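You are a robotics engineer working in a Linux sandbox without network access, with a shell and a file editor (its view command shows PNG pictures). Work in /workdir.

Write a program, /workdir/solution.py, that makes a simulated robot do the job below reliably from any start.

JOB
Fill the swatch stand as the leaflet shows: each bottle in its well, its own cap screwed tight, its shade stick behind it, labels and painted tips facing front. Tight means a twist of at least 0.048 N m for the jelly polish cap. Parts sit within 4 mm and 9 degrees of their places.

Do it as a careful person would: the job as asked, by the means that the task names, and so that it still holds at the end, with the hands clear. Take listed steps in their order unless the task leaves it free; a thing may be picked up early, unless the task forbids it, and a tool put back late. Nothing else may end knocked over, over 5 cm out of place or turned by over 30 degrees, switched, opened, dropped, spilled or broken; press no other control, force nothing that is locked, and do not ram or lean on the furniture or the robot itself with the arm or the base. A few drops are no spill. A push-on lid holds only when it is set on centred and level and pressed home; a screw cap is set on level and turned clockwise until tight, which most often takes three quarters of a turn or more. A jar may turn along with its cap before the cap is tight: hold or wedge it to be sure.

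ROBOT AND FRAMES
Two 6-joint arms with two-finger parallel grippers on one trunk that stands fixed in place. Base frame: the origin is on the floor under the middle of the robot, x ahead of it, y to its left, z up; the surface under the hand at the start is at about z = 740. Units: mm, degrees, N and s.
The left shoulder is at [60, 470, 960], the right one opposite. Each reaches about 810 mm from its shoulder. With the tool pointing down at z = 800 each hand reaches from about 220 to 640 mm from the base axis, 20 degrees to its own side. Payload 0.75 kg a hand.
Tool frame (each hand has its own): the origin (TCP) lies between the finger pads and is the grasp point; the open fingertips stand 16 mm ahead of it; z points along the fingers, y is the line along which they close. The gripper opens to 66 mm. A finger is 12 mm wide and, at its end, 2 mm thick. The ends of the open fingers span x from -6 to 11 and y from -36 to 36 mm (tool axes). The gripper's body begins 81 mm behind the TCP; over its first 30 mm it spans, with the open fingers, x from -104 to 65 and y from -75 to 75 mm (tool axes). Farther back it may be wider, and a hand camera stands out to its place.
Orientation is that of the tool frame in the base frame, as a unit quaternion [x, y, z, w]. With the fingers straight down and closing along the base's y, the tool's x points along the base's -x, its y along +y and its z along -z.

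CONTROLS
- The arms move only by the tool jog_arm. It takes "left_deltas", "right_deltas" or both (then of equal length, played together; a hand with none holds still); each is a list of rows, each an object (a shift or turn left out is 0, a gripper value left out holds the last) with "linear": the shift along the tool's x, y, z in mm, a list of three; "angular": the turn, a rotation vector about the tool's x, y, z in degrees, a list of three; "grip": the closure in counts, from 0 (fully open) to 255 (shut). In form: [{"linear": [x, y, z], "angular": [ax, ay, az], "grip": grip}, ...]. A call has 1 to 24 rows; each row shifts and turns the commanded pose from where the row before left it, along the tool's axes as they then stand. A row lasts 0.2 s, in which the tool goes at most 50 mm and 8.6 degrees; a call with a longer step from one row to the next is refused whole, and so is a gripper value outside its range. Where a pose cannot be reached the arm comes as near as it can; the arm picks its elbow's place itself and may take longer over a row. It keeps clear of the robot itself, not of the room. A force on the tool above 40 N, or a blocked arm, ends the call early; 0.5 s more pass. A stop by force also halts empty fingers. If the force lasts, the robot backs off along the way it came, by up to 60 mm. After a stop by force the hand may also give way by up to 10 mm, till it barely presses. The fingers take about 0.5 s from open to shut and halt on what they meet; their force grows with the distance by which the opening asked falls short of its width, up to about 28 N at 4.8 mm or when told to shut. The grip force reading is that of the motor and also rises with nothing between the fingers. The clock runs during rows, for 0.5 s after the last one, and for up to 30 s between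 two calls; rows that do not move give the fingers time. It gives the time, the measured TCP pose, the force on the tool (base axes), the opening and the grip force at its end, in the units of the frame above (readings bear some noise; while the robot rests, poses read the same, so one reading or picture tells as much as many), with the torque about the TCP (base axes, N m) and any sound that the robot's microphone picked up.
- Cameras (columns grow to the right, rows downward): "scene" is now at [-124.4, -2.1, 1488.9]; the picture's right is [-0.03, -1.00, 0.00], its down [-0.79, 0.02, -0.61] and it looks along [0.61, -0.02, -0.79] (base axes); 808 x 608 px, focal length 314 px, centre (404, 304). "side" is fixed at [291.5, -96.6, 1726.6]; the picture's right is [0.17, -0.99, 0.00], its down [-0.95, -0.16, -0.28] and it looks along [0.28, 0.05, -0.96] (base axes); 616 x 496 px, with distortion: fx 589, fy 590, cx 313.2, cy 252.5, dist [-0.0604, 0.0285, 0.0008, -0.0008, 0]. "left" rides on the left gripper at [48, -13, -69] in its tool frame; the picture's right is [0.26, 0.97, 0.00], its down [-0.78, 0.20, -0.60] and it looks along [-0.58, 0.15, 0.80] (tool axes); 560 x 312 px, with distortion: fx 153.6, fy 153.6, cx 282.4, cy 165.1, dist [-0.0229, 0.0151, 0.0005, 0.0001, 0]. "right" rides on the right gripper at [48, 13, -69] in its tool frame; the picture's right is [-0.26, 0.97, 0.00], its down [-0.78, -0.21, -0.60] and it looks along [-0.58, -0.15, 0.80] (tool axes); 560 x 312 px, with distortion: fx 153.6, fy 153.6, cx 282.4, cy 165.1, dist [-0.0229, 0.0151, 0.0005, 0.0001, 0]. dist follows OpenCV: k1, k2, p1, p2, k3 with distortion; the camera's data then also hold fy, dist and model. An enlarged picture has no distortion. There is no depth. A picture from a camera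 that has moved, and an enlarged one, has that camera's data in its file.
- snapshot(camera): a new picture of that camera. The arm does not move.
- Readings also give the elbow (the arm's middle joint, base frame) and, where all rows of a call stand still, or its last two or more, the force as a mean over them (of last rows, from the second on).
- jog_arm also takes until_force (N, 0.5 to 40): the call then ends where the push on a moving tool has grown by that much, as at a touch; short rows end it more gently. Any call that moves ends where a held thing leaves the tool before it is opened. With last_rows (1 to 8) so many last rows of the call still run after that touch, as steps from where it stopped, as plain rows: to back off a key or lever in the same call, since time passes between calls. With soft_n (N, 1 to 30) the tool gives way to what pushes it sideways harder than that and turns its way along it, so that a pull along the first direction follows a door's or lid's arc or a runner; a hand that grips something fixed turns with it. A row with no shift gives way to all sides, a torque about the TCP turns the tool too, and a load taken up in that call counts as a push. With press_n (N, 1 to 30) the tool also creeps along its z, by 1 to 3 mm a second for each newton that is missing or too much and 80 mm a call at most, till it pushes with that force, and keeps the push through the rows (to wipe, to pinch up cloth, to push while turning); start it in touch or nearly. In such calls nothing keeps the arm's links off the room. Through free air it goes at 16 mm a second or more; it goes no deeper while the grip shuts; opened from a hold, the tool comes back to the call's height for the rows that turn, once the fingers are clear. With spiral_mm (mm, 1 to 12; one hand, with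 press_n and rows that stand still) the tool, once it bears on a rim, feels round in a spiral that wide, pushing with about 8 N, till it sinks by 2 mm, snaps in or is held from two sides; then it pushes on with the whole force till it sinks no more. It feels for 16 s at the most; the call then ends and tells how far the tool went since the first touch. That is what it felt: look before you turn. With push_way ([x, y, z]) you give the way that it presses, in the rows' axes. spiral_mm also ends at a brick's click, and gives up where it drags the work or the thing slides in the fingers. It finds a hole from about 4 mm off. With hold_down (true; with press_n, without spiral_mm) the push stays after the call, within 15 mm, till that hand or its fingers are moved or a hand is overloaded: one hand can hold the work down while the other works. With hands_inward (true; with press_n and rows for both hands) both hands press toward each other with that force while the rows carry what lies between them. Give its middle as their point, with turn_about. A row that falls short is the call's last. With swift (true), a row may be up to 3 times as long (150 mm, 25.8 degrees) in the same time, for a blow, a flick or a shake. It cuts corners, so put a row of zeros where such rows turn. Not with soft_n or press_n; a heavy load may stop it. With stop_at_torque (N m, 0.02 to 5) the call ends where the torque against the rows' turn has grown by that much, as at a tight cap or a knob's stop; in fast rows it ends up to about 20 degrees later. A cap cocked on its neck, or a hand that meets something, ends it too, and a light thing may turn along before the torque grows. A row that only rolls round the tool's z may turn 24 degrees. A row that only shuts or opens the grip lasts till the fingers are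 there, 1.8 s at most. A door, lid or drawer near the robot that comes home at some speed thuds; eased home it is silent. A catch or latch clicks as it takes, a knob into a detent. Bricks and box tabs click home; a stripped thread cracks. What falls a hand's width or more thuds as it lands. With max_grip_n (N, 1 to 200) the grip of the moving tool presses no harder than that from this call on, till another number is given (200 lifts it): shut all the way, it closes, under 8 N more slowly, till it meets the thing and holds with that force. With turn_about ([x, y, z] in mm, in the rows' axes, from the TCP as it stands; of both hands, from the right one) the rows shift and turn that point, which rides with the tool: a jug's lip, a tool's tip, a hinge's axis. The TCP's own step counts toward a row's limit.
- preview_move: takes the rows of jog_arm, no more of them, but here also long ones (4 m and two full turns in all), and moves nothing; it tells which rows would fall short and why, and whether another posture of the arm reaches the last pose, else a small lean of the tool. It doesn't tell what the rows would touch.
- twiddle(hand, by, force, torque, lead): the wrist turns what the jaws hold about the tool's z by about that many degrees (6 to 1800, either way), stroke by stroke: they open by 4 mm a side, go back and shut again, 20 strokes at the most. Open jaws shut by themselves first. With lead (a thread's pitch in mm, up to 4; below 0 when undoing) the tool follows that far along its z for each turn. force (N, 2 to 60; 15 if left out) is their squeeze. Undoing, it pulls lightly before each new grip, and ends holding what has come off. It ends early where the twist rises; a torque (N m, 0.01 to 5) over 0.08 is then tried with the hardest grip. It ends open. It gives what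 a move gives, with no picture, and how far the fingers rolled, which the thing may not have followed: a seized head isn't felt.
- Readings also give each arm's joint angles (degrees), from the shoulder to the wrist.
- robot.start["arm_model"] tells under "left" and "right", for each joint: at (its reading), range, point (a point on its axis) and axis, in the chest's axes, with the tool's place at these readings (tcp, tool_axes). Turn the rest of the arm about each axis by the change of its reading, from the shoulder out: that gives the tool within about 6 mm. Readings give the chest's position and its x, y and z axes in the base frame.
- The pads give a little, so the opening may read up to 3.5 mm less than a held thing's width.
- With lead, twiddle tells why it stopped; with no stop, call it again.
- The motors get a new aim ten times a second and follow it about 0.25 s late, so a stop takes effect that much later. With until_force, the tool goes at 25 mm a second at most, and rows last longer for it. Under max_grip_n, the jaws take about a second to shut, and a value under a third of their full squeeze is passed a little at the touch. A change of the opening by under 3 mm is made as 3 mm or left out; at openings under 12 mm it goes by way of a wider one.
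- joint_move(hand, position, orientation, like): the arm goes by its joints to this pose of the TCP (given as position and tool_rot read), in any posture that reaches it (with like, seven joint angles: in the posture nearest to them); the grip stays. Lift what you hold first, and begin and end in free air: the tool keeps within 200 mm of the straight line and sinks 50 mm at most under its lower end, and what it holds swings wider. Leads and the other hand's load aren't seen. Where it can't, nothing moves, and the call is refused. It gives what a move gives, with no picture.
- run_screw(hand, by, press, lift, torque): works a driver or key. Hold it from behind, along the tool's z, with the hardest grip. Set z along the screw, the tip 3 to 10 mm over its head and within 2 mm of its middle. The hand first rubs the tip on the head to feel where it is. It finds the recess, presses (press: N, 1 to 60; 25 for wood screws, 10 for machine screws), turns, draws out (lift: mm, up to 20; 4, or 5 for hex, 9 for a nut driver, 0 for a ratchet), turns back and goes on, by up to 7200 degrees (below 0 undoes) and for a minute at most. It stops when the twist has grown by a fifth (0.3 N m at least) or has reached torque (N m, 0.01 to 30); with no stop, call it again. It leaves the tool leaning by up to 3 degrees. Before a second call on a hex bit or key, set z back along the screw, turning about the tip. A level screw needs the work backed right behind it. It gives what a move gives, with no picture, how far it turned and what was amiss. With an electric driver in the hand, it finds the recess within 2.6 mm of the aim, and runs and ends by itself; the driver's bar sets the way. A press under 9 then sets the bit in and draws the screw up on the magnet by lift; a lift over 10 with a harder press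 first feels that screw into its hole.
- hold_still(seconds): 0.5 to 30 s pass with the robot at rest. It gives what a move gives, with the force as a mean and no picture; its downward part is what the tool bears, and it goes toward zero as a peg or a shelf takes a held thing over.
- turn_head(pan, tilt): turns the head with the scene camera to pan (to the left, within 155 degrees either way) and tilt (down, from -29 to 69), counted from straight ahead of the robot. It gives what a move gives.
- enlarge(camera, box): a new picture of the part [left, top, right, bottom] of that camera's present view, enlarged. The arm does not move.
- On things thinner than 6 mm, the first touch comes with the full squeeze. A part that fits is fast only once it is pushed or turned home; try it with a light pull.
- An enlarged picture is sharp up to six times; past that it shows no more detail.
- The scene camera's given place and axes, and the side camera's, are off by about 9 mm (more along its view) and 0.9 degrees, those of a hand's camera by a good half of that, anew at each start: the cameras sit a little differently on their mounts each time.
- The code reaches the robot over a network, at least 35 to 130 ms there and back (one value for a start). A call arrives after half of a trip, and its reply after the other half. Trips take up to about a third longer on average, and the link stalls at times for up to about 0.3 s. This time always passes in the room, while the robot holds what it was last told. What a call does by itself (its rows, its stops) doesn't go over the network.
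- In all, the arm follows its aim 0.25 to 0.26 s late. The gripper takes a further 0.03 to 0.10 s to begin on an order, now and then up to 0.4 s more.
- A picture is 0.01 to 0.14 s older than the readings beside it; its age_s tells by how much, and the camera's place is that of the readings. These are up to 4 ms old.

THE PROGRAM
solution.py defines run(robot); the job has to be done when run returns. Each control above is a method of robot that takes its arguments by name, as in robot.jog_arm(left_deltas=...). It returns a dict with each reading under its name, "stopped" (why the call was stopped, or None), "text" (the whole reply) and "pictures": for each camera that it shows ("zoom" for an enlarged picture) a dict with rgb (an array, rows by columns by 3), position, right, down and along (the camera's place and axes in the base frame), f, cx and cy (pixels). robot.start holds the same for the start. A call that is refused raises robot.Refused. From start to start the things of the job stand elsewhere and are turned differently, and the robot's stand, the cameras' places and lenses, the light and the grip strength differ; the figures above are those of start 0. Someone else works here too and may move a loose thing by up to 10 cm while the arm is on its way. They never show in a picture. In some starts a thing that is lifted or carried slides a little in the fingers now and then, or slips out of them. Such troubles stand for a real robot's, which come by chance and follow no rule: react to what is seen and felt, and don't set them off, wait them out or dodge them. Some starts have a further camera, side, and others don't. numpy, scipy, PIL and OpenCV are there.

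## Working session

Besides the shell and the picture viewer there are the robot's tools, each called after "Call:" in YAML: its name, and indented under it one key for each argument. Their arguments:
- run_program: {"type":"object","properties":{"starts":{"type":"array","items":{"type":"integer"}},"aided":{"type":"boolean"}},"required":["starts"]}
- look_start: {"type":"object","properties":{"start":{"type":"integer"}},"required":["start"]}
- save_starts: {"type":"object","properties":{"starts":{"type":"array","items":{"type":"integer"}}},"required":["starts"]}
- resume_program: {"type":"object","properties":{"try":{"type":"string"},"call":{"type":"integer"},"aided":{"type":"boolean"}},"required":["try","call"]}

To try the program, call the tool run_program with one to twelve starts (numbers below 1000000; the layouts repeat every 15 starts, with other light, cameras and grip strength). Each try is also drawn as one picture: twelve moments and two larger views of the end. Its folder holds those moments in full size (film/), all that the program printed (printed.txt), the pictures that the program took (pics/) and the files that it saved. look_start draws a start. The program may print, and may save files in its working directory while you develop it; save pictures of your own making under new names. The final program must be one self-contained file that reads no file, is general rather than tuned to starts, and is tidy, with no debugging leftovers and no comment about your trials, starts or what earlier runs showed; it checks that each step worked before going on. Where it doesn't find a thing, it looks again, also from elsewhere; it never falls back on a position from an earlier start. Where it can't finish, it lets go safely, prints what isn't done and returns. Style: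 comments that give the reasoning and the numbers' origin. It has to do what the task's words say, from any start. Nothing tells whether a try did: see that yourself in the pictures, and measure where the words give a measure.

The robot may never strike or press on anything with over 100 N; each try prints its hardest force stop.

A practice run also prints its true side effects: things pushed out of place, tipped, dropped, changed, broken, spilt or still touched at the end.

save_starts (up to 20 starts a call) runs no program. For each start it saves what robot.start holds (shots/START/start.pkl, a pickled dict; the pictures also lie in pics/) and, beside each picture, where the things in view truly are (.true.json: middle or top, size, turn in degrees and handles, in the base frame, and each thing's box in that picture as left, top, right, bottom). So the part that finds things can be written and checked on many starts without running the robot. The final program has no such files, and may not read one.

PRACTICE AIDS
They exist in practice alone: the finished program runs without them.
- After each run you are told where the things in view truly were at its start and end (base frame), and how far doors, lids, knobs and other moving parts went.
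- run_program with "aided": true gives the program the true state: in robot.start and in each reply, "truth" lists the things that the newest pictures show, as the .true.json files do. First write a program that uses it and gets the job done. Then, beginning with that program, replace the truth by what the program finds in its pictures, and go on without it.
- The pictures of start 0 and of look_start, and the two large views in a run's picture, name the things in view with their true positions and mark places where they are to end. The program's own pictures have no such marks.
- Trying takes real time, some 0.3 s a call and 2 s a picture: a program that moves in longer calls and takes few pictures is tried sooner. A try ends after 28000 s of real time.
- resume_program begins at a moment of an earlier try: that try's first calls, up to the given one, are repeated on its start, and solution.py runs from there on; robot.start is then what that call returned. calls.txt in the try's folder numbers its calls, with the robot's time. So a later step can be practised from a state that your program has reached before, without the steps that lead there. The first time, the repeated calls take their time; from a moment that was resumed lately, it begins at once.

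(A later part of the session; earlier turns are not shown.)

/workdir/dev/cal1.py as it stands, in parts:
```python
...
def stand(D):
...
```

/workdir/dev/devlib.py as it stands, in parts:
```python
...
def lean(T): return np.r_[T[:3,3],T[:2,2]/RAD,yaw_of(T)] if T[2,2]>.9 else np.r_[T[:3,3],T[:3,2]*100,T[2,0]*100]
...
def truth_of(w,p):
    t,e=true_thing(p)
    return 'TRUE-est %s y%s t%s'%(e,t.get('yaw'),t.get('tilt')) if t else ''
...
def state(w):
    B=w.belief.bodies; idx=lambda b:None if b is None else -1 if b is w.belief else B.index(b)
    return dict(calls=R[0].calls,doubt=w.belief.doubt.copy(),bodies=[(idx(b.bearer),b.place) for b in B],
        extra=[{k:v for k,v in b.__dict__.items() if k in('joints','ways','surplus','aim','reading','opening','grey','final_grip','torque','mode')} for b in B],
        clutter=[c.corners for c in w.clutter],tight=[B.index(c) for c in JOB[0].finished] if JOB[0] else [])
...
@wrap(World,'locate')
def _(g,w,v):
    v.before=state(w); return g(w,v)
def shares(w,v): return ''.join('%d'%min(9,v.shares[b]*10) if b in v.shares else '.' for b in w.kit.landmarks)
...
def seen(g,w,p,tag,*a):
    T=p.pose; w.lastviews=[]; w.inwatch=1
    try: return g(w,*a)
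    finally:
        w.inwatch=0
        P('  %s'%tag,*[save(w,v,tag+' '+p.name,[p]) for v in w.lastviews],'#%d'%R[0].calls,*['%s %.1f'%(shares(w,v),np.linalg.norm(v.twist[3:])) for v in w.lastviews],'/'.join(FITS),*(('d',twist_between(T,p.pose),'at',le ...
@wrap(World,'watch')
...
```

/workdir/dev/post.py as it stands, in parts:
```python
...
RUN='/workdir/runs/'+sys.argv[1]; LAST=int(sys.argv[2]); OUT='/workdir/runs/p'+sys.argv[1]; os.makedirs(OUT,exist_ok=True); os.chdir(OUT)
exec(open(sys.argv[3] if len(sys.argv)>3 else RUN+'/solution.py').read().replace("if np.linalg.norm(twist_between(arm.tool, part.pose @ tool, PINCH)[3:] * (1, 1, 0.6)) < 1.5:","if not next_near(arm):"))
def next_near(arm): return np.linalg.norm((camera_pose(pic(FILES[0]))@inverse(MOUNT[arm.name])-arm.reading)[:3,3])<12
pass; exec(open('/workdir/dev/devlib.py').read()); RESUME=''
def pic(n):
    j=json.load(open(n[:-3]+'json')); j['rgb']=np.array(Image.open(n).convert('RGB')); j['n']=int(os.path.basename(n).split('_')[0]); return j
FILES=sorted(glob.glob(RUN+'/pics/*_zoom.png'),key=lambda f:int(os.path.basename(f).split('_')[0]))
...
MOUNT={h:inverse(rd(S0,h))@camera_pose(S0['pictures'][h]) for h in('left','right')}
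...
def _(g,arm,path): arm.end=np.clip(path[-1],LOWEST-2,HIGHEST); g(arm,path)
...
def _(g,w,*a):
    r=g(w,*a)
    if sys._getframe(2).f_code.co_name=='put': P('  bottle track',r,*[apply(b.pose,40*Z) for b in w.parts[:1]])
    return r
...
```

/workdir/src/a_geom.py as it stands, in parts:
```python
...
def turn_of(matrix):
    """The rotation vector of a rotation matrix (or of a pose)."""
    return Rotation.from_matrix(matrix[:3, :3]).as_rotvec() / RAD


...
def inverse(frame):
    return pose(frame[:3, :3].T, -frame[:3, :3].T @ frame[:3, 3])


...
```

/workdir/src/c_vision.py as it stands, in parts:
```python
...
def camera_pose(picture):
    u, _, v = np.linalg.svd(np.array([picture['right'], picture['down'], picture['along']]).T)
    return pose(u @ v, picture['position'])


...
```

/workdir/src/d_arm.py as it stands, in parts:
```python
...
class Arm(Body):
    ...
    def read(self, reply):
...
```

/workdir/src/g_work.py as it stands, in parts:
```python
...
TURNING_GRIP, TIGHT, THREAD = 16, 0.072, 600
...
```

Call:
run_program:
  starts: [900012,900011,900014,900001,900003,900002,900013,900004,900007,900008,900010,900000]

```text
start 900012: the program ran to its end; ended at 2513 s after 1261 calls; force stops 0; side effects: none; picture: runs/056_start900012/film.png
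truly, at the start (base frame, mm): jelly polish bottle middle [573.0, 187.0, 768.0], turned -90.0 degrees; shade stick middle [666.0, -243.0, 800.0], turned -90.0 degrees; jelly polish bottle middle [528.0, 124.0, 768.0], turned -127.0 degrees; shade stick middle [666.0, 190.0, 800.0], turned -90.0 degrees; jelly polish bottle middle [573.0, 232.0, 768.0], turned -90.0 degrees; shade stick middle [666.0, -329.0, 800.0], turned -90.0 degrees; jelly polish bottle middle [523.0, 232.0, 768.0], turned -90.0 degrees; shade stick middle [666.0, 233.0, 800.0], turned -90.0 degrees; jelly polish bottle middle [578.0, 130.0, 768.0], turned -5.0 degrees; shade stick middle [666.0, 147.0, 800.0], turned -90.0 degrees; jelly polish bottle middle [523.0, 187.0, 768.0], turned -90.0 degrees; shade stick middle [666.0, -286.0, 800.0], turned -90.0 degrees; jelly polish cap middle [523.0, -328.0, 782.0], turned -90.0 degrees; jelly polish cap middle [573.0, -283.0, 782.0], turned -90.0 degrees; jelly polish cap middle [523.0, -238.0, 782.0], turned -90.0 degrees; jelly polish cap middle [573.0, -328.0, 782.0], turned -90.0 degrees
truly, at the end (base frame, mm): jelly polish bottle middle [582.0, 67.0, 779.0], turned -90.0 degrees; shade stick middle [628.0, 67.0, 804.0], turned -90.0 degrees; jelly polish bottle middle [582.0, 21.0, 779.0], turned -90.0 degrees; shade stick middle [625.0, 21.0, 804.0], turned -91.0 degrees; jelly polish bottle middle [582.0, -25.0, 779.0], turned -91.0 degrees; shade stick middle [626.0, -28.0, 804.0], turned -86.0 degrees; jelly polish bottle middle [581.0, -71.0, 779.0], turned -91.0 degrees; shade stick middle [624.0, -71.0, 804.0], turned -90.0 degrees; jelly polish bottle middle [581.0, -117.0, 779.0], turned -90.0 degrees; shade stick middle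 [627.0, -116.0, 804.0], turned -90.0 degrees; jelly polish bottle middle [581.0, -162.0, 779.0], turned -91.0 degrees; shade stick middle [626.0, -162.0, 804.0], turned -91.0 degrees; jelly polish cap middle [582.0, 67.0, 794.0], turned 63.0 degrees; jelly polish cap middle [582.0, 21.0, 794.0], turned 154.0 degrees; jelly polish cap middle [582.0, -25.0, 794.0], turned 30.0 degrees; jelly polish cap middle [581.0, -71.0, 794.0], turned 60.0 degrees
The stand is filled and the caps are tight.

start 900011: the program ran to its end; ended at 2399 s after 1179 calls; force stops 0; side effects: none; picture: runs/056_start900011/film.png
truly, at the start (base frame, mm): jelly polish bottle middle [523.0, 137.0, 768.0], turned -90.0 degrees; shade stick middle [616.0, -293.0, 800.0], turned -90.0 degrees; jelly polish bottle middle [473.0, 92.0, 768.0], turned -90.0 degrees; shade stick middle [616.0, 140.0, 800.0], turned -90.0 degrees; jelly polish bottle middle [541.0, 198.0, 768.0], turned 11.0 degrees; shade stick middle [616.0, -379.0, 800.0], turned -90.0 degrees; jelly polish bottle middle [473.0, 182.0, 768.0], turned -90.0 degrees; shade stick middle [616.0, 183.0, 800.0], turned -90.0 degrees; jelly polish bottle middle [523.0, 92.0, 768.0], turned -90.0 degrees; shade stick middle [616.0, 97.0, 800.0], turned -90.0 degrees; jelly polish bottle middle [473.0, 137.0, 768.0], turned -90.0 degrees; shade stick middle [616.0, -336.0, 800.0], turned -90.0 degrees; jelly polish cap middle [473.0, -378.0, 782.0], turned -90.0 degrees; jelly polish cap middle [523.0, -333.0, 782.0], turned -90.0 degrees; jelly polish cap middle [473.0, -288.0, 782.0], turned -90.0 degrees; jelly polish cap middle [523.0, -378.0, 782.0], turned -90.0 degrees
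truly, at the end (base frame, mm): jelly polish bottle middle [533.0, 18.0, 779.0], turned -90.0 degrees; shade stick middle [577.0, 18.0, 804.0], turned -87.0 degrees; jelly polish bottle middle [534.0, -28.0, 779.0], turned -91.0 degrees; shade stick middle [579.0, -29.0, 804.0], turned -91.0 degrees; jelly polish bottle middle [534.0, -75.0, 779.0], turned -91.0 degrees; shade stick middle [575.0, -74.0, 804.0], turned -90.0 degrees; jelly polish bottle middle [534.0, -120.0, 779.0], turned -91.0 degrees; shade stick middle [579.0, -120.0, 804.0], turned -89.0 degrees; jelly polish bottle middle [535.0, -167.0, 779.0], turned -91.0 degrees; shade stick middle [580.0, -166.0, 804.0], turned -90.0 degrees; jelly polish bottle middle [535.0, -212.0, 779.0], turned -90.0 degrees; shade stick middle [580.0, -212.0, 804.0], turned -90.0 degrees; jelly polish cap middle [533.0, 18.0, 794.0], turned 76.0 degrees; jelly polish cap middle [534.0, -28.0, 794.0], turned 44.0 degrees; jelly polish cap middle [534.0, -75.0, 794.0], turned 75.0 degrees; jelly polish cap middle [534.0, -120.0, 794.0], turned 42.0 degrees
The stand is filled and the caps are tight.

start 900014: the program ran to its end; ended at 2806 s after 1451 calls; force stops 0; side effects: none; picture: runs/056_start900014/film.png
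truly, at the start (base frame, mm): jelly polish bottle middle [573.0, 187.0, 768.0], turned -90.0 degrees; shade stick middle [666.0, -243.0, 800.0], turned -90.0 degrees; jelly polish bottle middle [523.0, 142.0, 768.0], turned -90.0 degrees; shade stick middle [666.0, 190.0, 800.0], turned -90.0 degrees; jelly polish bottle middle [557.0, 232.0, 768.0], turned 4.0 degrees; shade stick middle [666.0, -329.0, 800.0], turned -90.0 degrees; jelly polish bottle middle [523.0, 232.0, 768.0], turned -90.0 degrees; shade stick middle [666.0, 233.0, 800.0], turned -90.0 degrees; jelly polish bottle middle [573.0, 142.0, 768.0], turned -90.0 degrees; shade stick middle [666.0, 147.0, 800.0], turned -90.0 degrees; jelly polish bottle middle [509.0, 181.0, 768.0], turned 33.0 degrees; shade stick middle [666.0, -286.0, 800.0], turned -90.0 degrees; jelly polish cap middle [523.0, -328.0, 782.0], turned -90.0 degrees; jelly polish cap middle [573.0, -283.0, 782.0], turned -90.0 degrees; jelly polish cap middle [523.0, -238.0, 782.0], turned -90.0 degrees; jelly polish cap middle [573.0, -328.0, 782.0], turned -90.0 degrees
truly, at the end (base frame, mm): jelly polish bottle middle [585.0, 67.0, 779.0], turned -91.0 degrees; shade stick middle [627.0, 66.0, 804.0], turned -91.0 degrees; jelly polish bottle middle [585.0, 22.0, 779.0], turned -91.0 degrees; shade stick middle [629.0, 21.0, 804.0], turned -93.0 degrees; jelly polish bottle middle [585.0, -24.0, 779.0], turned -91.0 degrees; shade stick middle [628.0, -25.0, 804.0], turned -89.0 degrees; jelly polish bottle middle [583.0, -71.0, 779.0], turned -91.0 degrees; shade stick middle [629.0, -71.0, 804.0], turned -89.0 degrees; jelly polish bottle middle [584.0, -116.0, 779.0], turned -91.0 degrees; shade stick middle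 [627.0, -117.0, 804.0], turned -90.0 degrees; jelly polish bottle middle [583.0, -162.0, 779.0], turned -91.0 degrees; shade stick middle [627.0, -164.0, 804.0], turned -91.0 degrees; jelly polish cap middle [585.0, 67.0, 794.0], turned 108.0 degrees; jelly polish cap middle [585.0, 22.0, 794.0], turned 144.0 degrees; jelly polish cap middle [585.0, -24.0, 794.0], turned 18.0 degrees; jelly polish cap middle [583.0, -71.0, 794.0], turned 77.0 degrees
The stand is filled and the caps are tight.

start 900001: the program ran to its end; ended at 2640 s after 1234 calls; force stops 0; side effects: none; picture: runs/056_start900001/film.png
truly, at the start (base frame, mm): jelly polish bottle middle [523.0, 187.0, 768.0], turned -90.0 degrees; shade stick middle [616.0, -243.0, 800.0], turned -90.0 degrees; jelly polish bottle middle [473.0, 142.0, 768.0], turned -90.0 degrees; shade stick middle [616.0, 190.0, 800.0], turned -90.0 degrees; jelly polish bottle middle [543.0, 229.0, 768.0], turned -20.0 degrees; shade stick middle [616.0, -329.0, 800.0], turned -90.0 degrees; jelly polish bottle middle [473.0, 232.0, 768.0], turned -90.0 degrees; shade stick middle [616.0, 233.0, 800.0], turned -90.0 degrees; jelly polish bottle middle [523.0, 142.0, 768.0], turned -90.0 degrees; shade stick middle [616.0, 147.0, 800.0], turned -90.0 degrees; jelly polish bottle middle [473.0, 187.0, 768.0], turned -90.0 degrees; shade stick middle [616.0, -286.0, 800.0], turned -90.0 degrees; jelly polish cap middle [473.0, -328.0, 782.0], turned -90.0 degrees; jelly polish cap middle [523.0, -283.0, 782.0], turned -90.0 degrees; jelly polish cap middle [473.0, -238.0, 782.0], turned -90.0 degrees; jelly polish cap middle [523.0, -328.0, 782.0], turned -90.0 degrees
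truly, at the end (base frame, mm): jelly polish bottle middle [534.0, 67.0, 779.0], turned -90.0 degrees; shade stick middle [576.0, 66.0, 804.0], turned -90.0 degrees; jelly polish bottle middle [533.0, 21.0, 779.0], turned -89.0 degrees; shade stick middle [576.0, 20.0, 804.0], turned -90.0 degrees; jelly polish bottle middle [533.0, -26.0, 779.0], turned -90.0 degrees; shade stick middle [577.0, -25.0, 804.0], turned -89.0 degrees; jelly polish bottle middle [533.0, -71.0, 779.0], turned -90.0 degrees; shade stick middle [578.0, -71.0, 804.0], turned -89.0 degrees; jelly polish bottle middle [534.0, -117.0, 779.0], turned -90.0 degrees; shade stick middle [579.0, -118.0, 804.0], turned -90.0 degrees; jelly polish bottle middle [533.0, -163.0, 779.0], turned -90.0 degrees; shade stick middle [576.0, -163.0, 804.0], turned -90.0 degrees; jelly polish cap middle [534.0, 67.0, 794.0], turned 74.0 degrees; jelly polish cap middle [533.0, 21.0, 794.0], turned 46.0 degrees; jelly polish cap middle [533.0, -26.0, 794.0], turned 46.0 degrees; jelly polish cap middle [533.0, -71.0, 794.0], turned 90.0 degrees
The stand is filled and the caps are tight.

start 900003: the program ran to its end; ended at 2592 s after 1364 calls; force stops 0; side effects: none; picture: runs/056_start900003/film.png
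truly, at the start (base frame, mm): jelly polish bottle middle [573.0, 187.0, 768.0], turned -90.0 degrees; shade stick middle [666.0, -243.0, 800.0], turned -90.0 degrees; jelly polish bottle middle [523.0, 142.0, 768.0], turned -90.0 degrees; shade stick middle [666.0, 190.0, 800.0], turned -90.0 degrees; jelly polish bottle middle [573.0, 232.0, 768.0], turned -90.0 degrees; shade stick middle [666.0, -329.0, 800.0], turned -90.0 degrees; jelly polish bottle middle [523.0, 232.0, 768.0], turned -90.0 degrees; shade stick middle [666.0, 233.0, 800.0], turned -90.0 degrees; jelly polish bottle middle [573.0, 142.0, 768.0], turned -90.0 degrees; shade stick middle [666.0, 147.0, 800.0], turned -90.0 degrees; jelly polish bottle middle [523.0, 187.0, 768.0], turned -90.0 degrees; shade stick middle [666.0, -286.0, 800.0], turned -90.0 degrees; jelly polish cap middle [523.0, -328.0, 782.0], turned -90.0 degrees; jelly polish cap middle [573.0, -283.0, 782.0], turned -90.0 degrees; jelly polish cap middle [523.0, -238.0, 782.0], turned -90.0 degrees; jelly polish cap middle [573.0, -328.0, 782.0], turned -90.0 degrees
truly, at the end (base frame, mm): jelly polish bottle middle [583.0, 67.0, 779.0], turned -91.0 degrees; shade stick middle [627.0, 67.0, 804.0], turned -91.0 degrees; jelly polish bottle middle [582.0, 22.0, 779.0], turned -91.0 degrees; shade stick middle [625.0, 20.0, 804.0], turned -93.0 degrees; jelly polish bottle middle [582.0, -25.0, 779.0], turned -91.0 degrees; shade stick middle [624.0, -26.0, 804.0], turned -89.0 degrees; jelly polish bottle middle [580.0, -72.0, 779.0], turned -91.0 degrees; shade stick middle [623.0, -72.0, 804.0], turned -91.0 degrees; jelly polish bottle middle [580.0, -117.0, 779.0], turned -91.0 degrees; shade stick middle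 [626.0, -117.0, 804.0], turned -91.0 degrees; jelly polish bottle middle [579.0, -162.0, 779.0], turned -91.0 degrees; shade stick middle [625.0, -164.0, 804.0], turned -91.0 degrees; jelly polish cap middle [583.0, 67.0, 794.0], turned 89.0 degrees; jelly polish cap middle [582.0, 22.0, 794.0], turned 146.0 degrees; jelly polish cap middle [582.0, -25.0, 794.0], turned 44.0 degrees; jelly polish cap middle [580.0, -72.0, 794.0], turned 60.0 degrees
The stand is filled and the caps are tight.

start 900002: the program ran to its end; ended at 2481 s after 1221 calls; force stops 0; side effects: none; picture: runs/056_start900002/film.png
truly, at the start (base frame, mm): jelly polish bottle middle [523.0, 187.0, 768.0], turned -90.0 degrees; shade stick middle [616.0, -243.0, 800.0], turned -90.0 degrees; jelly polish bottle middle [473.0, 142.0, 768.0], turned -90.0 degrees; shade stick middle [616.0, 190.0, 800.0], turned -90.0 degrees; jelly polish bottle middle [523.0, 232.0, 768.0], turned -90.0 degrees; shade stick middle [616.0, -329.0, 800.0], turned -90.0 degrees; jelly polish bottle middle [473.0, 232.0, 768.0], turned -90.0 degrees; shade stick middle [616.0, 233.0, 800.0], turned -90.0 degrees; jelly polish bottle middle [523.0, 142.0, 768.0], turned -90.0 degrees; shade stick middle [616.0, 147.0, 800.0], turned -90.0 degrees; jelly polish bottle middle [473.0, 187.0, 768.0], turned -90.0 degrees; shade stick middle [616.0, -286.0, 800.0], turned -90.0 degrees; jelly polish cap middle [473.0, -328.0, 782.0], turned -90.0 degrees; jelly polish cap middle [523.0, -283.0, 782.0], turned -90.0 degrees; jelly polish cap middle [473.0, -238.0, 782.0], turned -90.0 degrees; jelly polish cap middle [523.0, -328.0, 782.0], turned -90.0 degrees
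truly, at the end (base frame, mm): jelly polish bottle middle [535.0, 67.0, 779.0], turned -91.0 degrees; shade stick middle [576.0, 66.0, 804.0], turned -90.0 degrees; jelly polish bottle middle [534.0, 20.0, 779.0], turned -91.0 degrees; shade stick middle [575.0, 21.0, 804.0], turned -90.0 degrees; jelly polish bottle middle [533.0, -26.0, 779.0], turned -91.0 degrees; shade stick middle [577.0, -26.0, 804.0], turned -90.0 degrees; jelly polish bottle middle [533.0, -72.0, 779.0], turned -90.0 degrees; shade stick middle [577.0, -71.0, 804.0], turned -90.0 degrees; jelly polish bottle middle [533.0, -118.0, 779.0], turned -92.0 degrees; shade stick middle [575.0, -117.0, 804.0], turned -90.0 degrees; jelly polish bottle middle [533.0, -163.0, 779.0], turned -91.0 degrees; shade stick middle [577.0, -163.0, 804.0], turned -91.0 degrees; jelly polish cap middle [535.0, 67.0, 794.0], turned 75.0 degrees; jelly polish cap middle [534.0, 20.0, 794.0], turned 43.0 degrees; jelly polish cap middle [533.0, -26.0, 794.0], turned 29.0 degrees; jelly polish cap middle [533.0, -72.0, 794.0], turned 75.0 degrees
The stand is filled and the caps are tight.

start 900013: the program ran to its end; ended at 2437 s after 1271 calls; force stops 0; side effects: none; picture: runs/056_start900013/film.png
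truly, at the start (base frame, mm): jelly polish bottle middle [573.0, 187.0, 768.0], turned -90.0 degrees; shade stick middle [666.0, -243.0, 800.0], turned -90.0 degrees; jelly polish bottle middle [523.0, 142.0, 768.0], turned -90.0 degrees; shade stick middle [666.0, 190.0, 800.0], turned -90.0 degrees; jelly polish bottle middle [573.0, 232.0, 768.0], turned -90.0 degrees; shade stick middle [666.0, -329.0, 800.0], turned -90.0 degrees; jelly polish bottle middle [523.0, 232.0, 768.0], turned -90.0 degrees; shade stick middle [666.0, 233.0, 800.0], turned -90.0 degrees; jelly polish bottle middle [588.0, 147.0, 768.0], turned 129.0 degrees; shade stick middle [666.0, 147.0, 800.0], turned -90.0 degrees; jelly polish bottle middle [504.0, 192.0, 768.0], turned -15.0 degrees; shade stick middle [666.0, -286.0, 800.0], turned -90.0 degrees; jelly polish cap middle [523.0, -328.0, 782.0], turned -90.0 degrees; jelly polish cap middle [573.0, -283.0, 782.0], turned -90.0 degrees; jelly polish cap middle [523.0, -238.0, 782.0], turned -90.0 degrees; jelly polish cap middle [573.0, -328.0, 782.0], turned -90.0 degrees
truly, at the end (base frame, mm): jelly polish bottle middle [583.0, 67.0, 779.0], turned -91.0 degrees; shade stick middle [626.0, 66.0, 804.0], turned -91.0 degrees; jelly polish bottle middle [582.0, 21.0, 779.0], turned -91.0 degrees; shade stick middle [624.0, 20.0, 804.0], turned -90.0 degrees; jelly polish bottle middle [583.0, -25.0, 779.0], turned -91.0 degrees; shade stick middle [626.0, -25.0, 804.0], turned -87.0 degrees; jelly polish bottle middle [582.0, -71.0, 779.0], turned -91.0 degrees; shade stick middle [626.0, -71.0, 804.0], turned -89.0 degrees; jelly polish bottle middle [582.0, -118.0, 779.0], turned -91.0 degrees; shade stick middle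 [627.0, -117.0, 804.0], turned -90.0 degrees; jelly polish bottle middle [582.0, -163.0, 779.0], turned -91.0 degrees; shade stick middle [626.0, -163.0, 804.0], turned -91.0 degrees; jelly polish cap middle [583.0, 67.0, 794.0], turned 59.0 degrees; jelly polish cap middle [582.0, 21.0, 794.0], turned 150.0 degrees; jelly polish cap middle [583.0, -25.0, 794.0], turned 105.0 degrees; jelly polish cap middle [582.0, -71.0, 794.0], turned 76.0 degrees
The stand is filled and the caps are tight.

start 900004: the program ran to its end; ended at 2391 s after 1179 calls; force stops 0; side effects: none; picture: runs/056_start900004/film.png
truly, at the start (base frame, mm): jelly polish bottle middle [523.0, 187.0, 768.0], turned -90.0 degrees; shade stick middle [616.0, -243.0, 800.0], turned -90.0 degrees; jelly polish bottle middle [473.0, 142.0, 768.0], turned -90.0 degrees; shade stick middle [616.0, 190.0, 800.0], turned -90.0 degrees; jelly polish bottle middle [523.0, 232.0, 768.0], turned -90.0 degrees; shade stick middle [616.0, -329.0, 800.0], turned -90.0 degrees; jelly polish bottle middle [473.0, 232.0, 768.0], turned -90.0 degrees; shade stick middle [616.0, 233.0, 800.0], turned -90.0 degrees; jelly polish bottle middle [526.0, 131.0, 768.0], turned -104.0 degrees; shade stick middle [616.0, 147.0, 800.0], turned -90.0 degrees; jelly polish bottle middle [473.0, 187.0, 768.0], turned -90.0 degrees; shade stick middle [616.0, -286.0, 800.0], turned -90.0 degrees; jelly polish cap middle [473.0, -328.0, 782.0], turned -90.0 degrees; jelly polish cap middle [523.0, -283.0, 782.0], turned -90.0 degrees; jelly polish cap middle [473.0, -238.0, 782.0], turned -90.0 degrees; jelly polish cap middle [523.0, -328.0, 782.0], turned -90.0 degrees
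truly, at the end (base frame, mm): jelly polish bottle middle [534.0, 67.0, 779.0], turned -90.0 degrees; shade stick middle [579.0, 66.0, 804.0], turned -90.0 degrees; jelly polish bottle middle [534.0, 21.0, 779.0], turned -90.0 degrees; shade stick middle [577.0, 21.0, 804.0], turned -90.0 degrees; jelly polish bottle middle [533.0, -26.0, 779.0], turned -91.0 degrees; shade stick middle [577.0, -25.0, 804.0], turned -90.0 degrees; jelly polish bottle middle [533.0, -72.0, 779.0], turned -91.0 degrees; shade stick middle [577.0, -71.0, 804.0], turned -88.0 degrees; jelly polish bottle middle [533.0, -118.0, 779.0], turned -90.0 degrees; shade stick middle [577.0, -117.0, 804.0], turned -90.0 degrees; jelly polish bottle middle [533.0, -163.0, 779.0], turned -90.0 degrees; shade stick middle [579.0, -164.0, 804.0], turned -90.0 degrees; jelly polish cap middle [534.0, 67.0, 794.0], turned 72.0 degrees; jelly polish cap middle [534.0, 21.0, 794.0], turned 44.0 degrees; jelly polish cap middle [533.0, -26.0, 794.0], turned 49.0 degrees; jelly polish cap middle [533.0, -72.0, 794.0], turned 76.0 degrees
The stand is filled and the caps are tight.

start 900007: the program ran to its end; ended at 2624 s after 1271 calls; force stops 0; side effects: none; picture: runs/056_start900007/film.png
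truly, at the start (base frame, mm): jelly polish bottle middle [523.0, 187.0, 768.0], turned -90.0 degrees; shade stick middle [616.0, -243.0, 800.0], turned -90.0 degrees; jelly polish bottle middle [489.0, 148.0, 768.0], turned -161.0 degrees; shade stick middle [616.0, 190.0, 800.0], turned -90.0 degrees; jelly polish bottle middle [513.0, 248.0, 768.0], turned -143.0 degrees; shade stick middle [616.0, -329.0, 800.0], turned -90.0 degrees; jelly polish bottle middle [473.0, 232.0, 768.0], turned -90.0 degrees; shade stick middle [616.0, 233.0, 800.0], turned -90.0 degrees; jelly polish bottle middle [523.0, 142.0, 768.0], turned -90.0 degrees; shade stick middle [616.0, 147.0, 800.0], turned -90.0 degrees; jelly polish bottle middle [473.0, 187.0, 768.0], turned -90.0 degrees; shade stick middle [616.0, -286.0, 800.0], turned -90.0 degrees; jelly polish cap middle [473.0, -328.0, 782.0], turned -90.0 degrees; jelly polish cap middle [523.0, -283.0, 782.0], turned -90.0 degrees; jelly polish cap middle [473.0, -238.0, 782.0], turned -90.0 degrees; jelly polish cap middle [523.0, -328.0, 782.0], turned -90.0 degrees
truly, at the end (base frame, mm): jelly polish bottle middle [535.0, 68.0, 779.0], turned -91.0 degrees; shade stick middle [580.0, 67.0, 804.0], turned -91.0 degrees; jelly polish bottle middle [535.0, 22.0, 779.0], turned -91.0 degrees; shade stick middle [580.0, 22.0, 804.0], turned -92.0 degrees; jelly polish bottle middle [534.0, -24.0, 779.0], turned -91.0 degrees; shade stick middle [580.0, -24.0, 804.0], turned -90.0 degrees; jelly polish bottle middle [534.0, -70.0, 779.0], turned -91.0 degrees; shade stick middle [579.0, -71.0, 804.0], turned -90.0 degrees; jelly polish bottle middle [534.0, -117.0, 779.0], turned -91.0 degrees; shade stick middle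 [575.0, -116.0, 804.0], turned -91.0 degrees; jelly polish bottle middle [532.0, -162.0, 779.0], turned -91.0 degrees; shade stick middle [577.0, -163.0, 804.0], turned -88.0 degrees; jelly polish cap middle [535.0, 68.0, 794.0], turned 75.0 degrees; jelly polish cap middle [535.0, 22.0, 794.0], turned 43.0 degrees; jelly polish cap middle [534.0, -24.0, 794.0], turned 59.0 degrees; jelly polish cap middle [534.0, -70.0, 794.0], turned 76.0 degrees
The stand is filled and the caps are tight.

start 900008: the program ran to its end; ended at 2506 s after 1228 calls; force stops 0; side effects: none; picture: runs/056_start900008/film.png
truly, at the start (base frame, mm): jelly polish bottle middle [523.0, 187.0, 768.0], turned -90.0 degrees; shade stick middle [616.0, -243.0, 800.0], turned -90.0 degrees; jelly polish bottle middle [482.0, 126.0, 768.0], turned 61.0 degrees; shade stick middle [616.0, 190.0, 800.0], turned -90.0 degrees; jelly polish bottle middle [523.0, 232.0, 768.0], turned -90.0 degrees; shade stick middle [616.0, -329.0, 800.0], turned -90.0 degrees; jelly polish bottle middle [473.0, 232.0, 768.0], turned -90.0 degrees; shade stick middle [616.0, 233.0, 800.0], turned -90.0 degrees; jelly polish bottle middle [523.0, 142.0, 768.0], turned -90.0 degrees; shade stick middle [616.0, 147.0, 800.0], turned -90.0 degrees; jelly polish bottle middle [473.0, 187.0, 768.0], turned -90.0 degrees; shade stick middle [616.0, -286.0, 800.0], turned -90.0 degrees; jelly polish cap middle [473.0, -328.0, 782.0], turned -90.0 degrees; jelly polish cap middle [523.0, -283.0, 782.0], turned -90.0 degrees; jelly polish cap middle [473.0, -238.0, 782.0], turned -90.0 degrees; jelly polish cap middle [542.0, -387.0, 749.0], turned 90.0 degrees
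truly, at the end (base frame, mm): jelly polish bottle middle [534.0, 67.0, 779.0], turned -90.0 degrees; shade stick middle [579.0, 67.0, 804.0], turned -91.0 degrees; jelly polish bottle middle [535.0, 21.0, 779.0], turned -91.0 degrees; shade stick middle [578.0, 20.0, 804.0], turned -90.0 degrees; jelly polish bottle middle [535.0, -25.0, 779.0], turned -91.0 degrees; shade stick middle [576.0, -25.0, 804.0], turned -90.0 degrees; jelly polish bottle middle [534.0, -71.0, 779.0], turned -90.0 degrees; shade stick middle [579.0, -71.0, 804.0], turned -89.0 degrees; jelly polish bottle middle [534.0, -117.0, 779.0], turned -91.0 degrees; shade stick middle [578.0, -117.0, 804.0], turned -90.0 degrees; jelly polish bottle middle [534.0, -163.0, 779.0], turned -90.0 degrees; shade stick middle [579.0, -163.0, 804.0], turned -90.0 degrees; jelly polish cap middle [534.0, 67.0, 794.0], turned 119.0 degrees; jelly polish cap middle [535.0, 21.0, 794.0], turned 61.0 degrees; jelly polish cap middle [535.0, -25.0, 794.0], turned 44.0 degrees; jelly polish cap middle [534.0, -71.0, 794.0], turned 146.0 degrees
The stand is filled and the caps are tight.

start 900010: the program ran to its end; ended at 2820 s after 1385 calls; force stops 0; side effects: none; picture: runs/056_start900010/film.png
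truly, at the start (base frame, mm): jelly polish bottle middle [523.0, 187.0, 768.0], turned -90.0 degrees; shade stick middle [616.0, -243.0, 800.0], turned -90.0 degrees; jelly polish bottle middle [486.0, 139.0, 768.0], turned -152.0 degrees; shade stick middle [616.0, 190.0, 800.0], turned -90.0 degrees; jelly polish bottle middle [523.0, 232.0, 768.0], turned -90.0 degrees; shade stick middle [616.0, -329.0, 800.0], turned -90.0 degrees; jelly polish bottle middle [473.0, 232.0, 768.0], turned -90.0 degrees; shade stick middle [616.0, 233.0, 800.0], turned -90.0 degrees; jelly polish bottle middle [528.0, 132.0, 768.0], turned 104.0 degrees; shade stick middle [616.0, 147.0, 800.0], turned -90.0 degrees; jelly polish bottle middle [473.0, 187.0, 768.0], turned -90.0 degrees; shade stick middle [616.0, -286.0, 800.0], turned -90.0 degrees; jelly polish cap middle [473.0, -328.0, 782.0], turned -90.0 degrees; jelly polish cap middle [523.0, -283.0, 782.0], turned -90.0 degrees; jelly polish cap middle [473.0, -238.0, 782.0], turned -90.0 degrees; jelly polish cap middle [523.0, -328.0, 782.0], turned -90.0 degrees
truly, at the end (base frame, mm): jelly polish bottle middle [536.0, 69.0, 779.0], turned -91.0 degrees; shade stick middle [580.0, 67.0, 804.0], turned -92.0 degrees; jelly polish bottle middle [535.0, 23.0, 779.0], turned -91.0 degrees; shade stick middle [577.0, 21.0, 804.0], turned -92.0 degrees; jelly polish bottle middle [534.0, -23.0, 779.0], turned -93.0 degrees; shade stick middle [577.0, -25.0, 804.0], turned -89.0 degrees; jelly polish bottle middle [533.0, -70.0, 779.0], turned -92.0 degrees; shade stick middle [576.0, -70.0, 804.0], turned -89.0 degrees; jelly polish bottle middle [531.0, -116.0, 779.0], turned -92.0 degrees; shade stick middle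 [575.0, -117.0, 804.0], turned -91.0 degrees; jelly polish bottle middle [531.0, -161.0, 779.0], turned -92.0 degrees; shade stick middle [576.0, -162.0, 804.0], turned -93.0 degrees; jelly polish cap middle [536.0, 69.0, 794.0], turned 73.0 degrees; jelly polish cap middle [535.0, 23.0, 794.0], turned 43.0 degrees; jelly polish cap middle [534.0, -23.0, 794.0], turned 57.0 degrees; jelly polish cap middle [533.0, -70.0, 794.0], turned 72.0 degrees
Trying again, since cap 03 Ice does not get tight.
The stand is filled and the caps are tight.

start 900000: the program ran to its end; ended at 2389 s after 1198 calls; force stops 0; side effects: none; picture: runs/056_start900000/film.png
truly, at the start (base frame, mm): jelly polish bottle middle [523.0, 187.0, 768.0], turned -90.0 degrees; shade stick middle [616.0, -243.0, 800.0], turned -90.0 degrees; jelly polish bottle middle [473.0, 142.0, 768.0], turned -90.0 degrees; shade stick middle [616.0, 190.0, 800.0], turned -90.0 degrees; jelly polish bottle middle [523.0, 232.0, 768.0], turned -90.0 degrees; shade stick middle [616.0, -329.0, 800.0], turned -90.0 degrees; jelly polish bottle middle [487.0, 225.0, 768.0], turned -157.0 degrees; shade stick middle [616.0, 233.0, 800.0], turned -90.0 degrees; jelly polish bottle middle [523.0, 142.0, 768.0], turned -90.0 degrees; shade stick middle [616.0, 147.0, 800.0], turned -90.0 degrees; jelly polish bottle middle [473.0, 187.0, 768.0], turned -90.0 degrees; shade stick middle [616.0, -286.0, 800.0], turned -90.0 degrees; jelly polish cap middle [473.0, -328.0, 782.0], turned -90.0 degrees; jelly polish cap middle [523.0, -283.0, 782.0], turned -90.0 degrees; jelly polish cap middle [473.0, -238.0, 782.0], turned -90.0 degrees; jelly polish cap middle [523.0, -328.0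, 782.0], turned -90.0 degrees
truly, at the end (base frame, mm): jelly polish bottle middle [540.0, 66.0, 779.0], turned -94.0 degrees; shade stick middle [584.0, 63.0, 804.0], turned -94.0 degrees; jelly polish bottle middle [536.0, 20.0, 779.0], turned -94.0 degrees; shade stick middle [578.0, 17.0, 804.0], turned -93.0 degrees; jelly polish bottle middle [533.0, -26.0, 779.0], turned -94.0 degrees; shade stick middle [576.0, -29.0, 804.0], turned -93.0 degrees; jelly polish bottle middle [531.0, -71.0, 779.0], turned -95.0 degrees; shade stick middle [576.0, -74.0, 804.0], turned -93.0 degrees; jelly polish bottle middle [529.0, -117.0, 779.0], turned -94.0 degrees; shade stick middle [574.0, -120.0, 804.0], turned -93.0 degrees; jelly polish bottle middle [525.0, -163.0, 779.0], turned -94.0 degrees; shade stick middle [571.0, -166.0, 804.0], turned -93.0 degrees; jelly polish cap middle [540.0, 66.0, 794.0], turned 118.0 degrees; jelly polish cap middle [536.0, 20.0, 794.0], turned 39.0 degrees; jelly polish cap middle [533.0, -26.0, 794.0], turned 39.0 degrees; jelly polish cap middle [531.0, -71.0, 794.0], turned 71.0 degrees
The stand is filled and the caps are tight.
```

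View /workdir/runs/056_start900000/film.png

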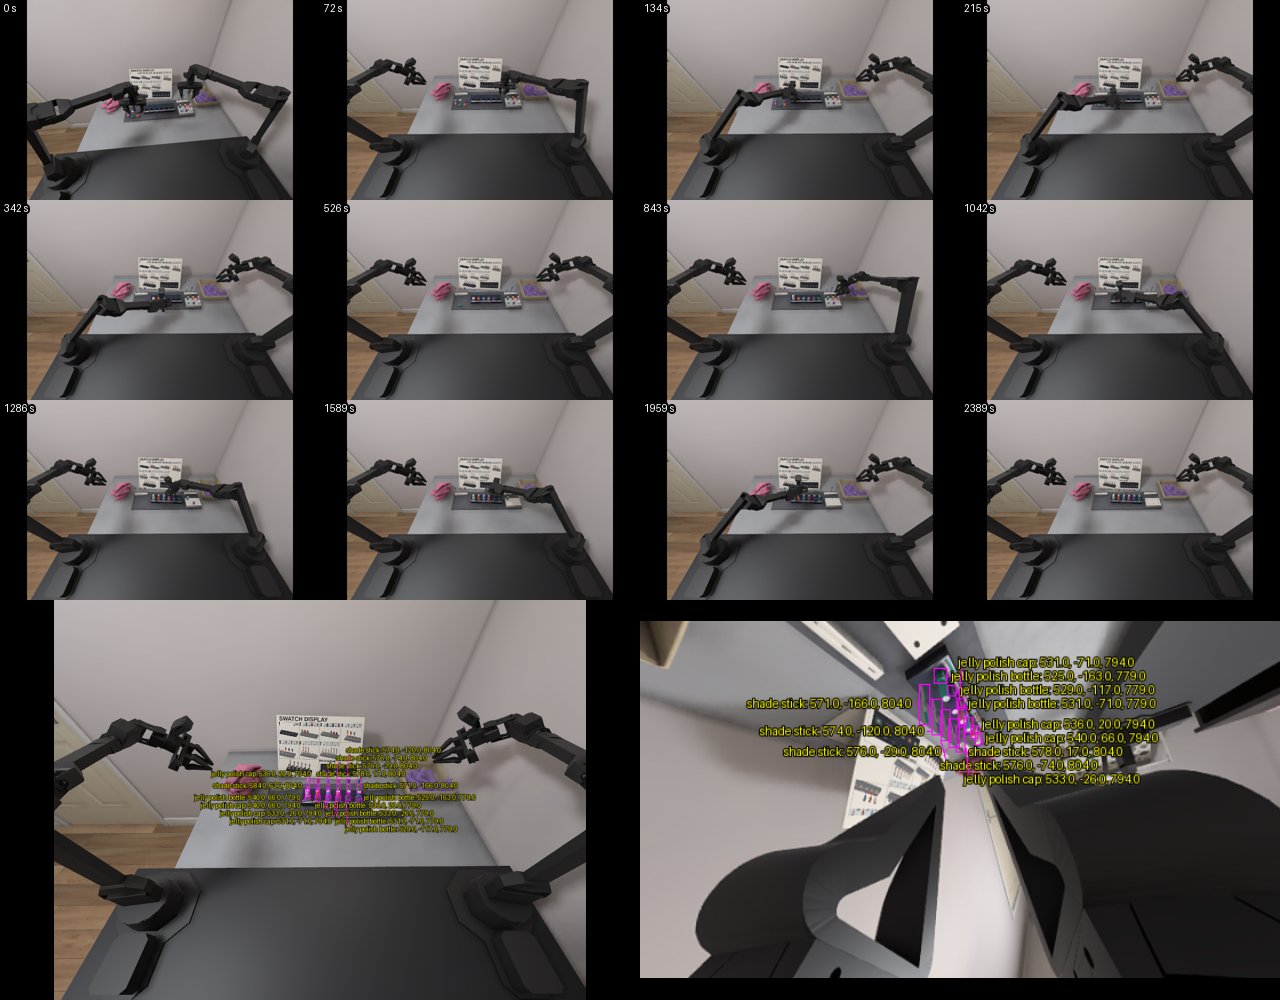

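```bash
cd /workdir; ls runs/056_start900000/film; (python dev/post.py 056_start900000 5000 > /tmp/postA.txt 2>&1 &); (python dev/post.py 056_start900010 5000 > /tmp/postB.txt 2>&1 &); sleep 400; grep -E "^(TAKE|PUT|TIGHTEN|PRINT|END)" runs/p056_start900000/out.txt | sed 's/clock.*stand//' | tr '\n' ';'; grep -c SKIP runs/p056_start9000{00,10}/out.txt
```

```text
00_0s.png
01_72s.png
02_134s.png
03_215s.png
04_342s.png
05_526s.png
06_843s.png
07_1042s.png
08_1286s.png
09_1589s.png
10_1959s.png
11_2389s.png
TAKE bottle 01 Snow  #44  [0.1 0.1 0. ];PUT bottle 01 Snow  #55  [-0.   0.1  0. ];TAKE bottle 02 Coral  #70  [-0.2  0.3  0.1];PUT bottle 02 Coral  #79  [-0.3  0.8  0.1];TAKE bottle 03 Ice  #94  [-0.3  1.   0.1];PUT bottle 03 Ice  #104  [-0.4  0.7  0.1];TAKE bottle 03 Ice  #118  [-0.3  0.8  0.1];PUT bottle 03 Ice  #132  [-0.   0.9  0.1];TAKE bottle 04 Blush  #147  [-0.4  0.4  0. ];TAKE bottle 04 Blush  #152  [-0.4  0.3  0.1];PUT bottle 04 Blush  #161  [-0.4 -0.   0.1];TAKE bottle 04 Blush  #177  [-0.7  0.2 -0. ];PUT bottle 04 Blush  #190  [-0.7  0.5  0. ];TAKE bottle 05 Dusk  #205  [-0.5  0.4  0.1];PUT bottle 05 Dusk  #219  [-0.6  0.9  0.1];TAKE bottle 05 Dusk  #233  [-0.8  0.8  0. ];PUT bottle 05 Dusk  #247  [-0.7  0.9  0. ];TAKE bottle 06 Reef  #262  [-0.7  1.1 -0. ];PUT bottle 06 Reef  #275  [-0.7  1.3 -0. ];TAKE bottle 06 Reef  #289  [-0.6  1.3  0. ];PUT bottle 06 Reef  #302  [-0.6  1.4  0. ];TAKE cap 01 Snow  #317  [-0.6  0.4  0.1];PUT cap 01 Snow  #329  [-0.6  0.8  0.1];END #332 clock 0 real 102 cpu 100 pics 136;runs/p056_start900000/out.txt:0
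runs/p056_start900010/out.txt:0
```

```bash
cd /workdir; tail -4 runs/p056_start900000/out.txt | cut -c1-200; python - <<'E'
s=open('dev/devlib.py').read()
s=s.replace("def _(g,w,v):\n    v.before=state(w); return g(w,v)","def _(g,w,v,*a):\n    v.before=state(w); return g(w,v,*a)")
s=s.replace("'at',lean(p.pose),truth_of(w,p)) if p.bearer else ()))","'at',lean(p.pose),truth_of(w,p)) if p.bearer else ()),'S',lean(w.kit.stand.pose)[[0,1,5]])")
open('dev/devlib.py','w').write(s)
s=open('dev/post.py').read()
s=s.replace('''"if not next_near(arm):"))''','''"if not next_near(arm):").replace("if firm == 2:","if cap.turned >= THREAD and next_turn(arm) < 22:"))
def next_turn(arm): return np.linalg.norm(turn_of(camera_pose(pic(FILES[0]))@inverse(MOUNT[arm.name])@inverse(arm.reading)))''')
open('dev/post.py','w').write(s)
E
(python dev/post.py 056_start900010 5000 > /tmp/postB.txt 2>&1 &); python dev/post.py 056_start900000 5000 > /tmp/postA.txt 2>&1; awk '/^TAKE cap/{f=1} f' runs/p056_start900000/out.txt | grep -E "^(TAKE|PUT|TIGHTEN|PRINT|END)" | sed 's/clock.*stand//' | tr '\n' ';'; grep -c SKIP runs/p056_start9000{00,10}/out.txt
```

```text
  File "<string>", line 76, in <lambda>
TypeError: _() takes 3 positional arguments but 4 were given

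END #332 clock 0 real 102 cpu 100 pics 136
TAKE cap 01 Snow  #317  [-0.6  0.4  0.1];PUT cap 01 Snow  #329  [-0.6  0.8  0.1];TIGHTEN cap 01 Snow  #351  [-0.3 -0.4  0.2];TAKE cap 02 Coral  #407  [-0.8  0.1  0.2];PUT cap 02 Coral  #420  [-0.3  1.3 -0. ];TIGHTEN cap 02 Coral  #442  [-0.1  0.6 -0.1];TAKE cap 03 Ice  #511  [-0.8 -0.2  0.1];PUT cap 03 Ice  #523  [-0.9 -0.7  0.2];TIGHTEN cap 03 Ice  #545  [-0.5  0.7  0. ];TAKE cap 04 Blush  #602  [-2.6  0.  -3.2];PUT cap 04 Blush  #612  [-2.3 -0.5 -3.2];TIGHTEN cap 04 Blush  #634  [-2.2  0.1 -3.3];TAKE cap 05 Dusk  #691  [-2.4 -1.1 -3.3];PUT cap 05 Dusk  #703  [-2.5 -1.2 -3.2];TIGHTEN cap 05 Dusk  #730  [-1.9  0.3 -3.4];TAKE cap 06 Reef  #787  [-2.4  0.3 -3.3];PUT cap 06 Reef  #796  [-2.2 -1.2 -3.3];TIGHTEN cap 06 Reef  #819  [-2.   0.2 -3.4];TAKE stick 01 Snow  #875  [-1.8 -0.4 -3.4];PUT stick 01 Snow  #886  [-1.8 -0.4 -3.4];TAKE stick 01 Snow  #902  [-1.9 -0.5 -3.4];PUT stick 01 Snow  #915  [-1.9 -0.5 -3.4];TAKE stick 02 Coral  #937  [-1.8 -0.8 -3.2];PUT stick 02 Coral  #946  [-1.8 -0.8 -3.2];TAKE stick 03 Ice  #962  [-2.  -0.4 -3.3];PUT stick 03 Ice  #976  [-2.  -0.4 -3.3];TAKE stick 04 Blush  #992  [-2.  -0.4 -3.3];PUT stick 04 Blush  #1006  [-2.  -0.5 -3.3];TAKE stick 04 Blush  #1022  [-1.2 -0.4 -3.4];PUT stick 04 Blush  #1035  [-1.3 -0.  -3.4];TAKE stick 05 Dusk  #1052  [-2.   1.  -3.4];PUT stick 05 Dusk  #1067  [-2.   0.9 -3.4];TAKE stick 05 Dusk  #1083  [-1.4  0.2 -3.4];PUT stick 05 Dusk  #1096  [-1.2  0.8 -3.5];TAKE stick 06 Reef  #1118  [-1.8 -0.  -3.4];PUT stick 06 Reef  #1128  [-1.9 -0.1 -3.4];PRINT The stand is filled and the caps are tight.;END #1150 clock 0 real 270 cpu 264 pics 383;runs/p056_start900000/out.txt:0
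runs/p056_start900010/out.txt:0
```

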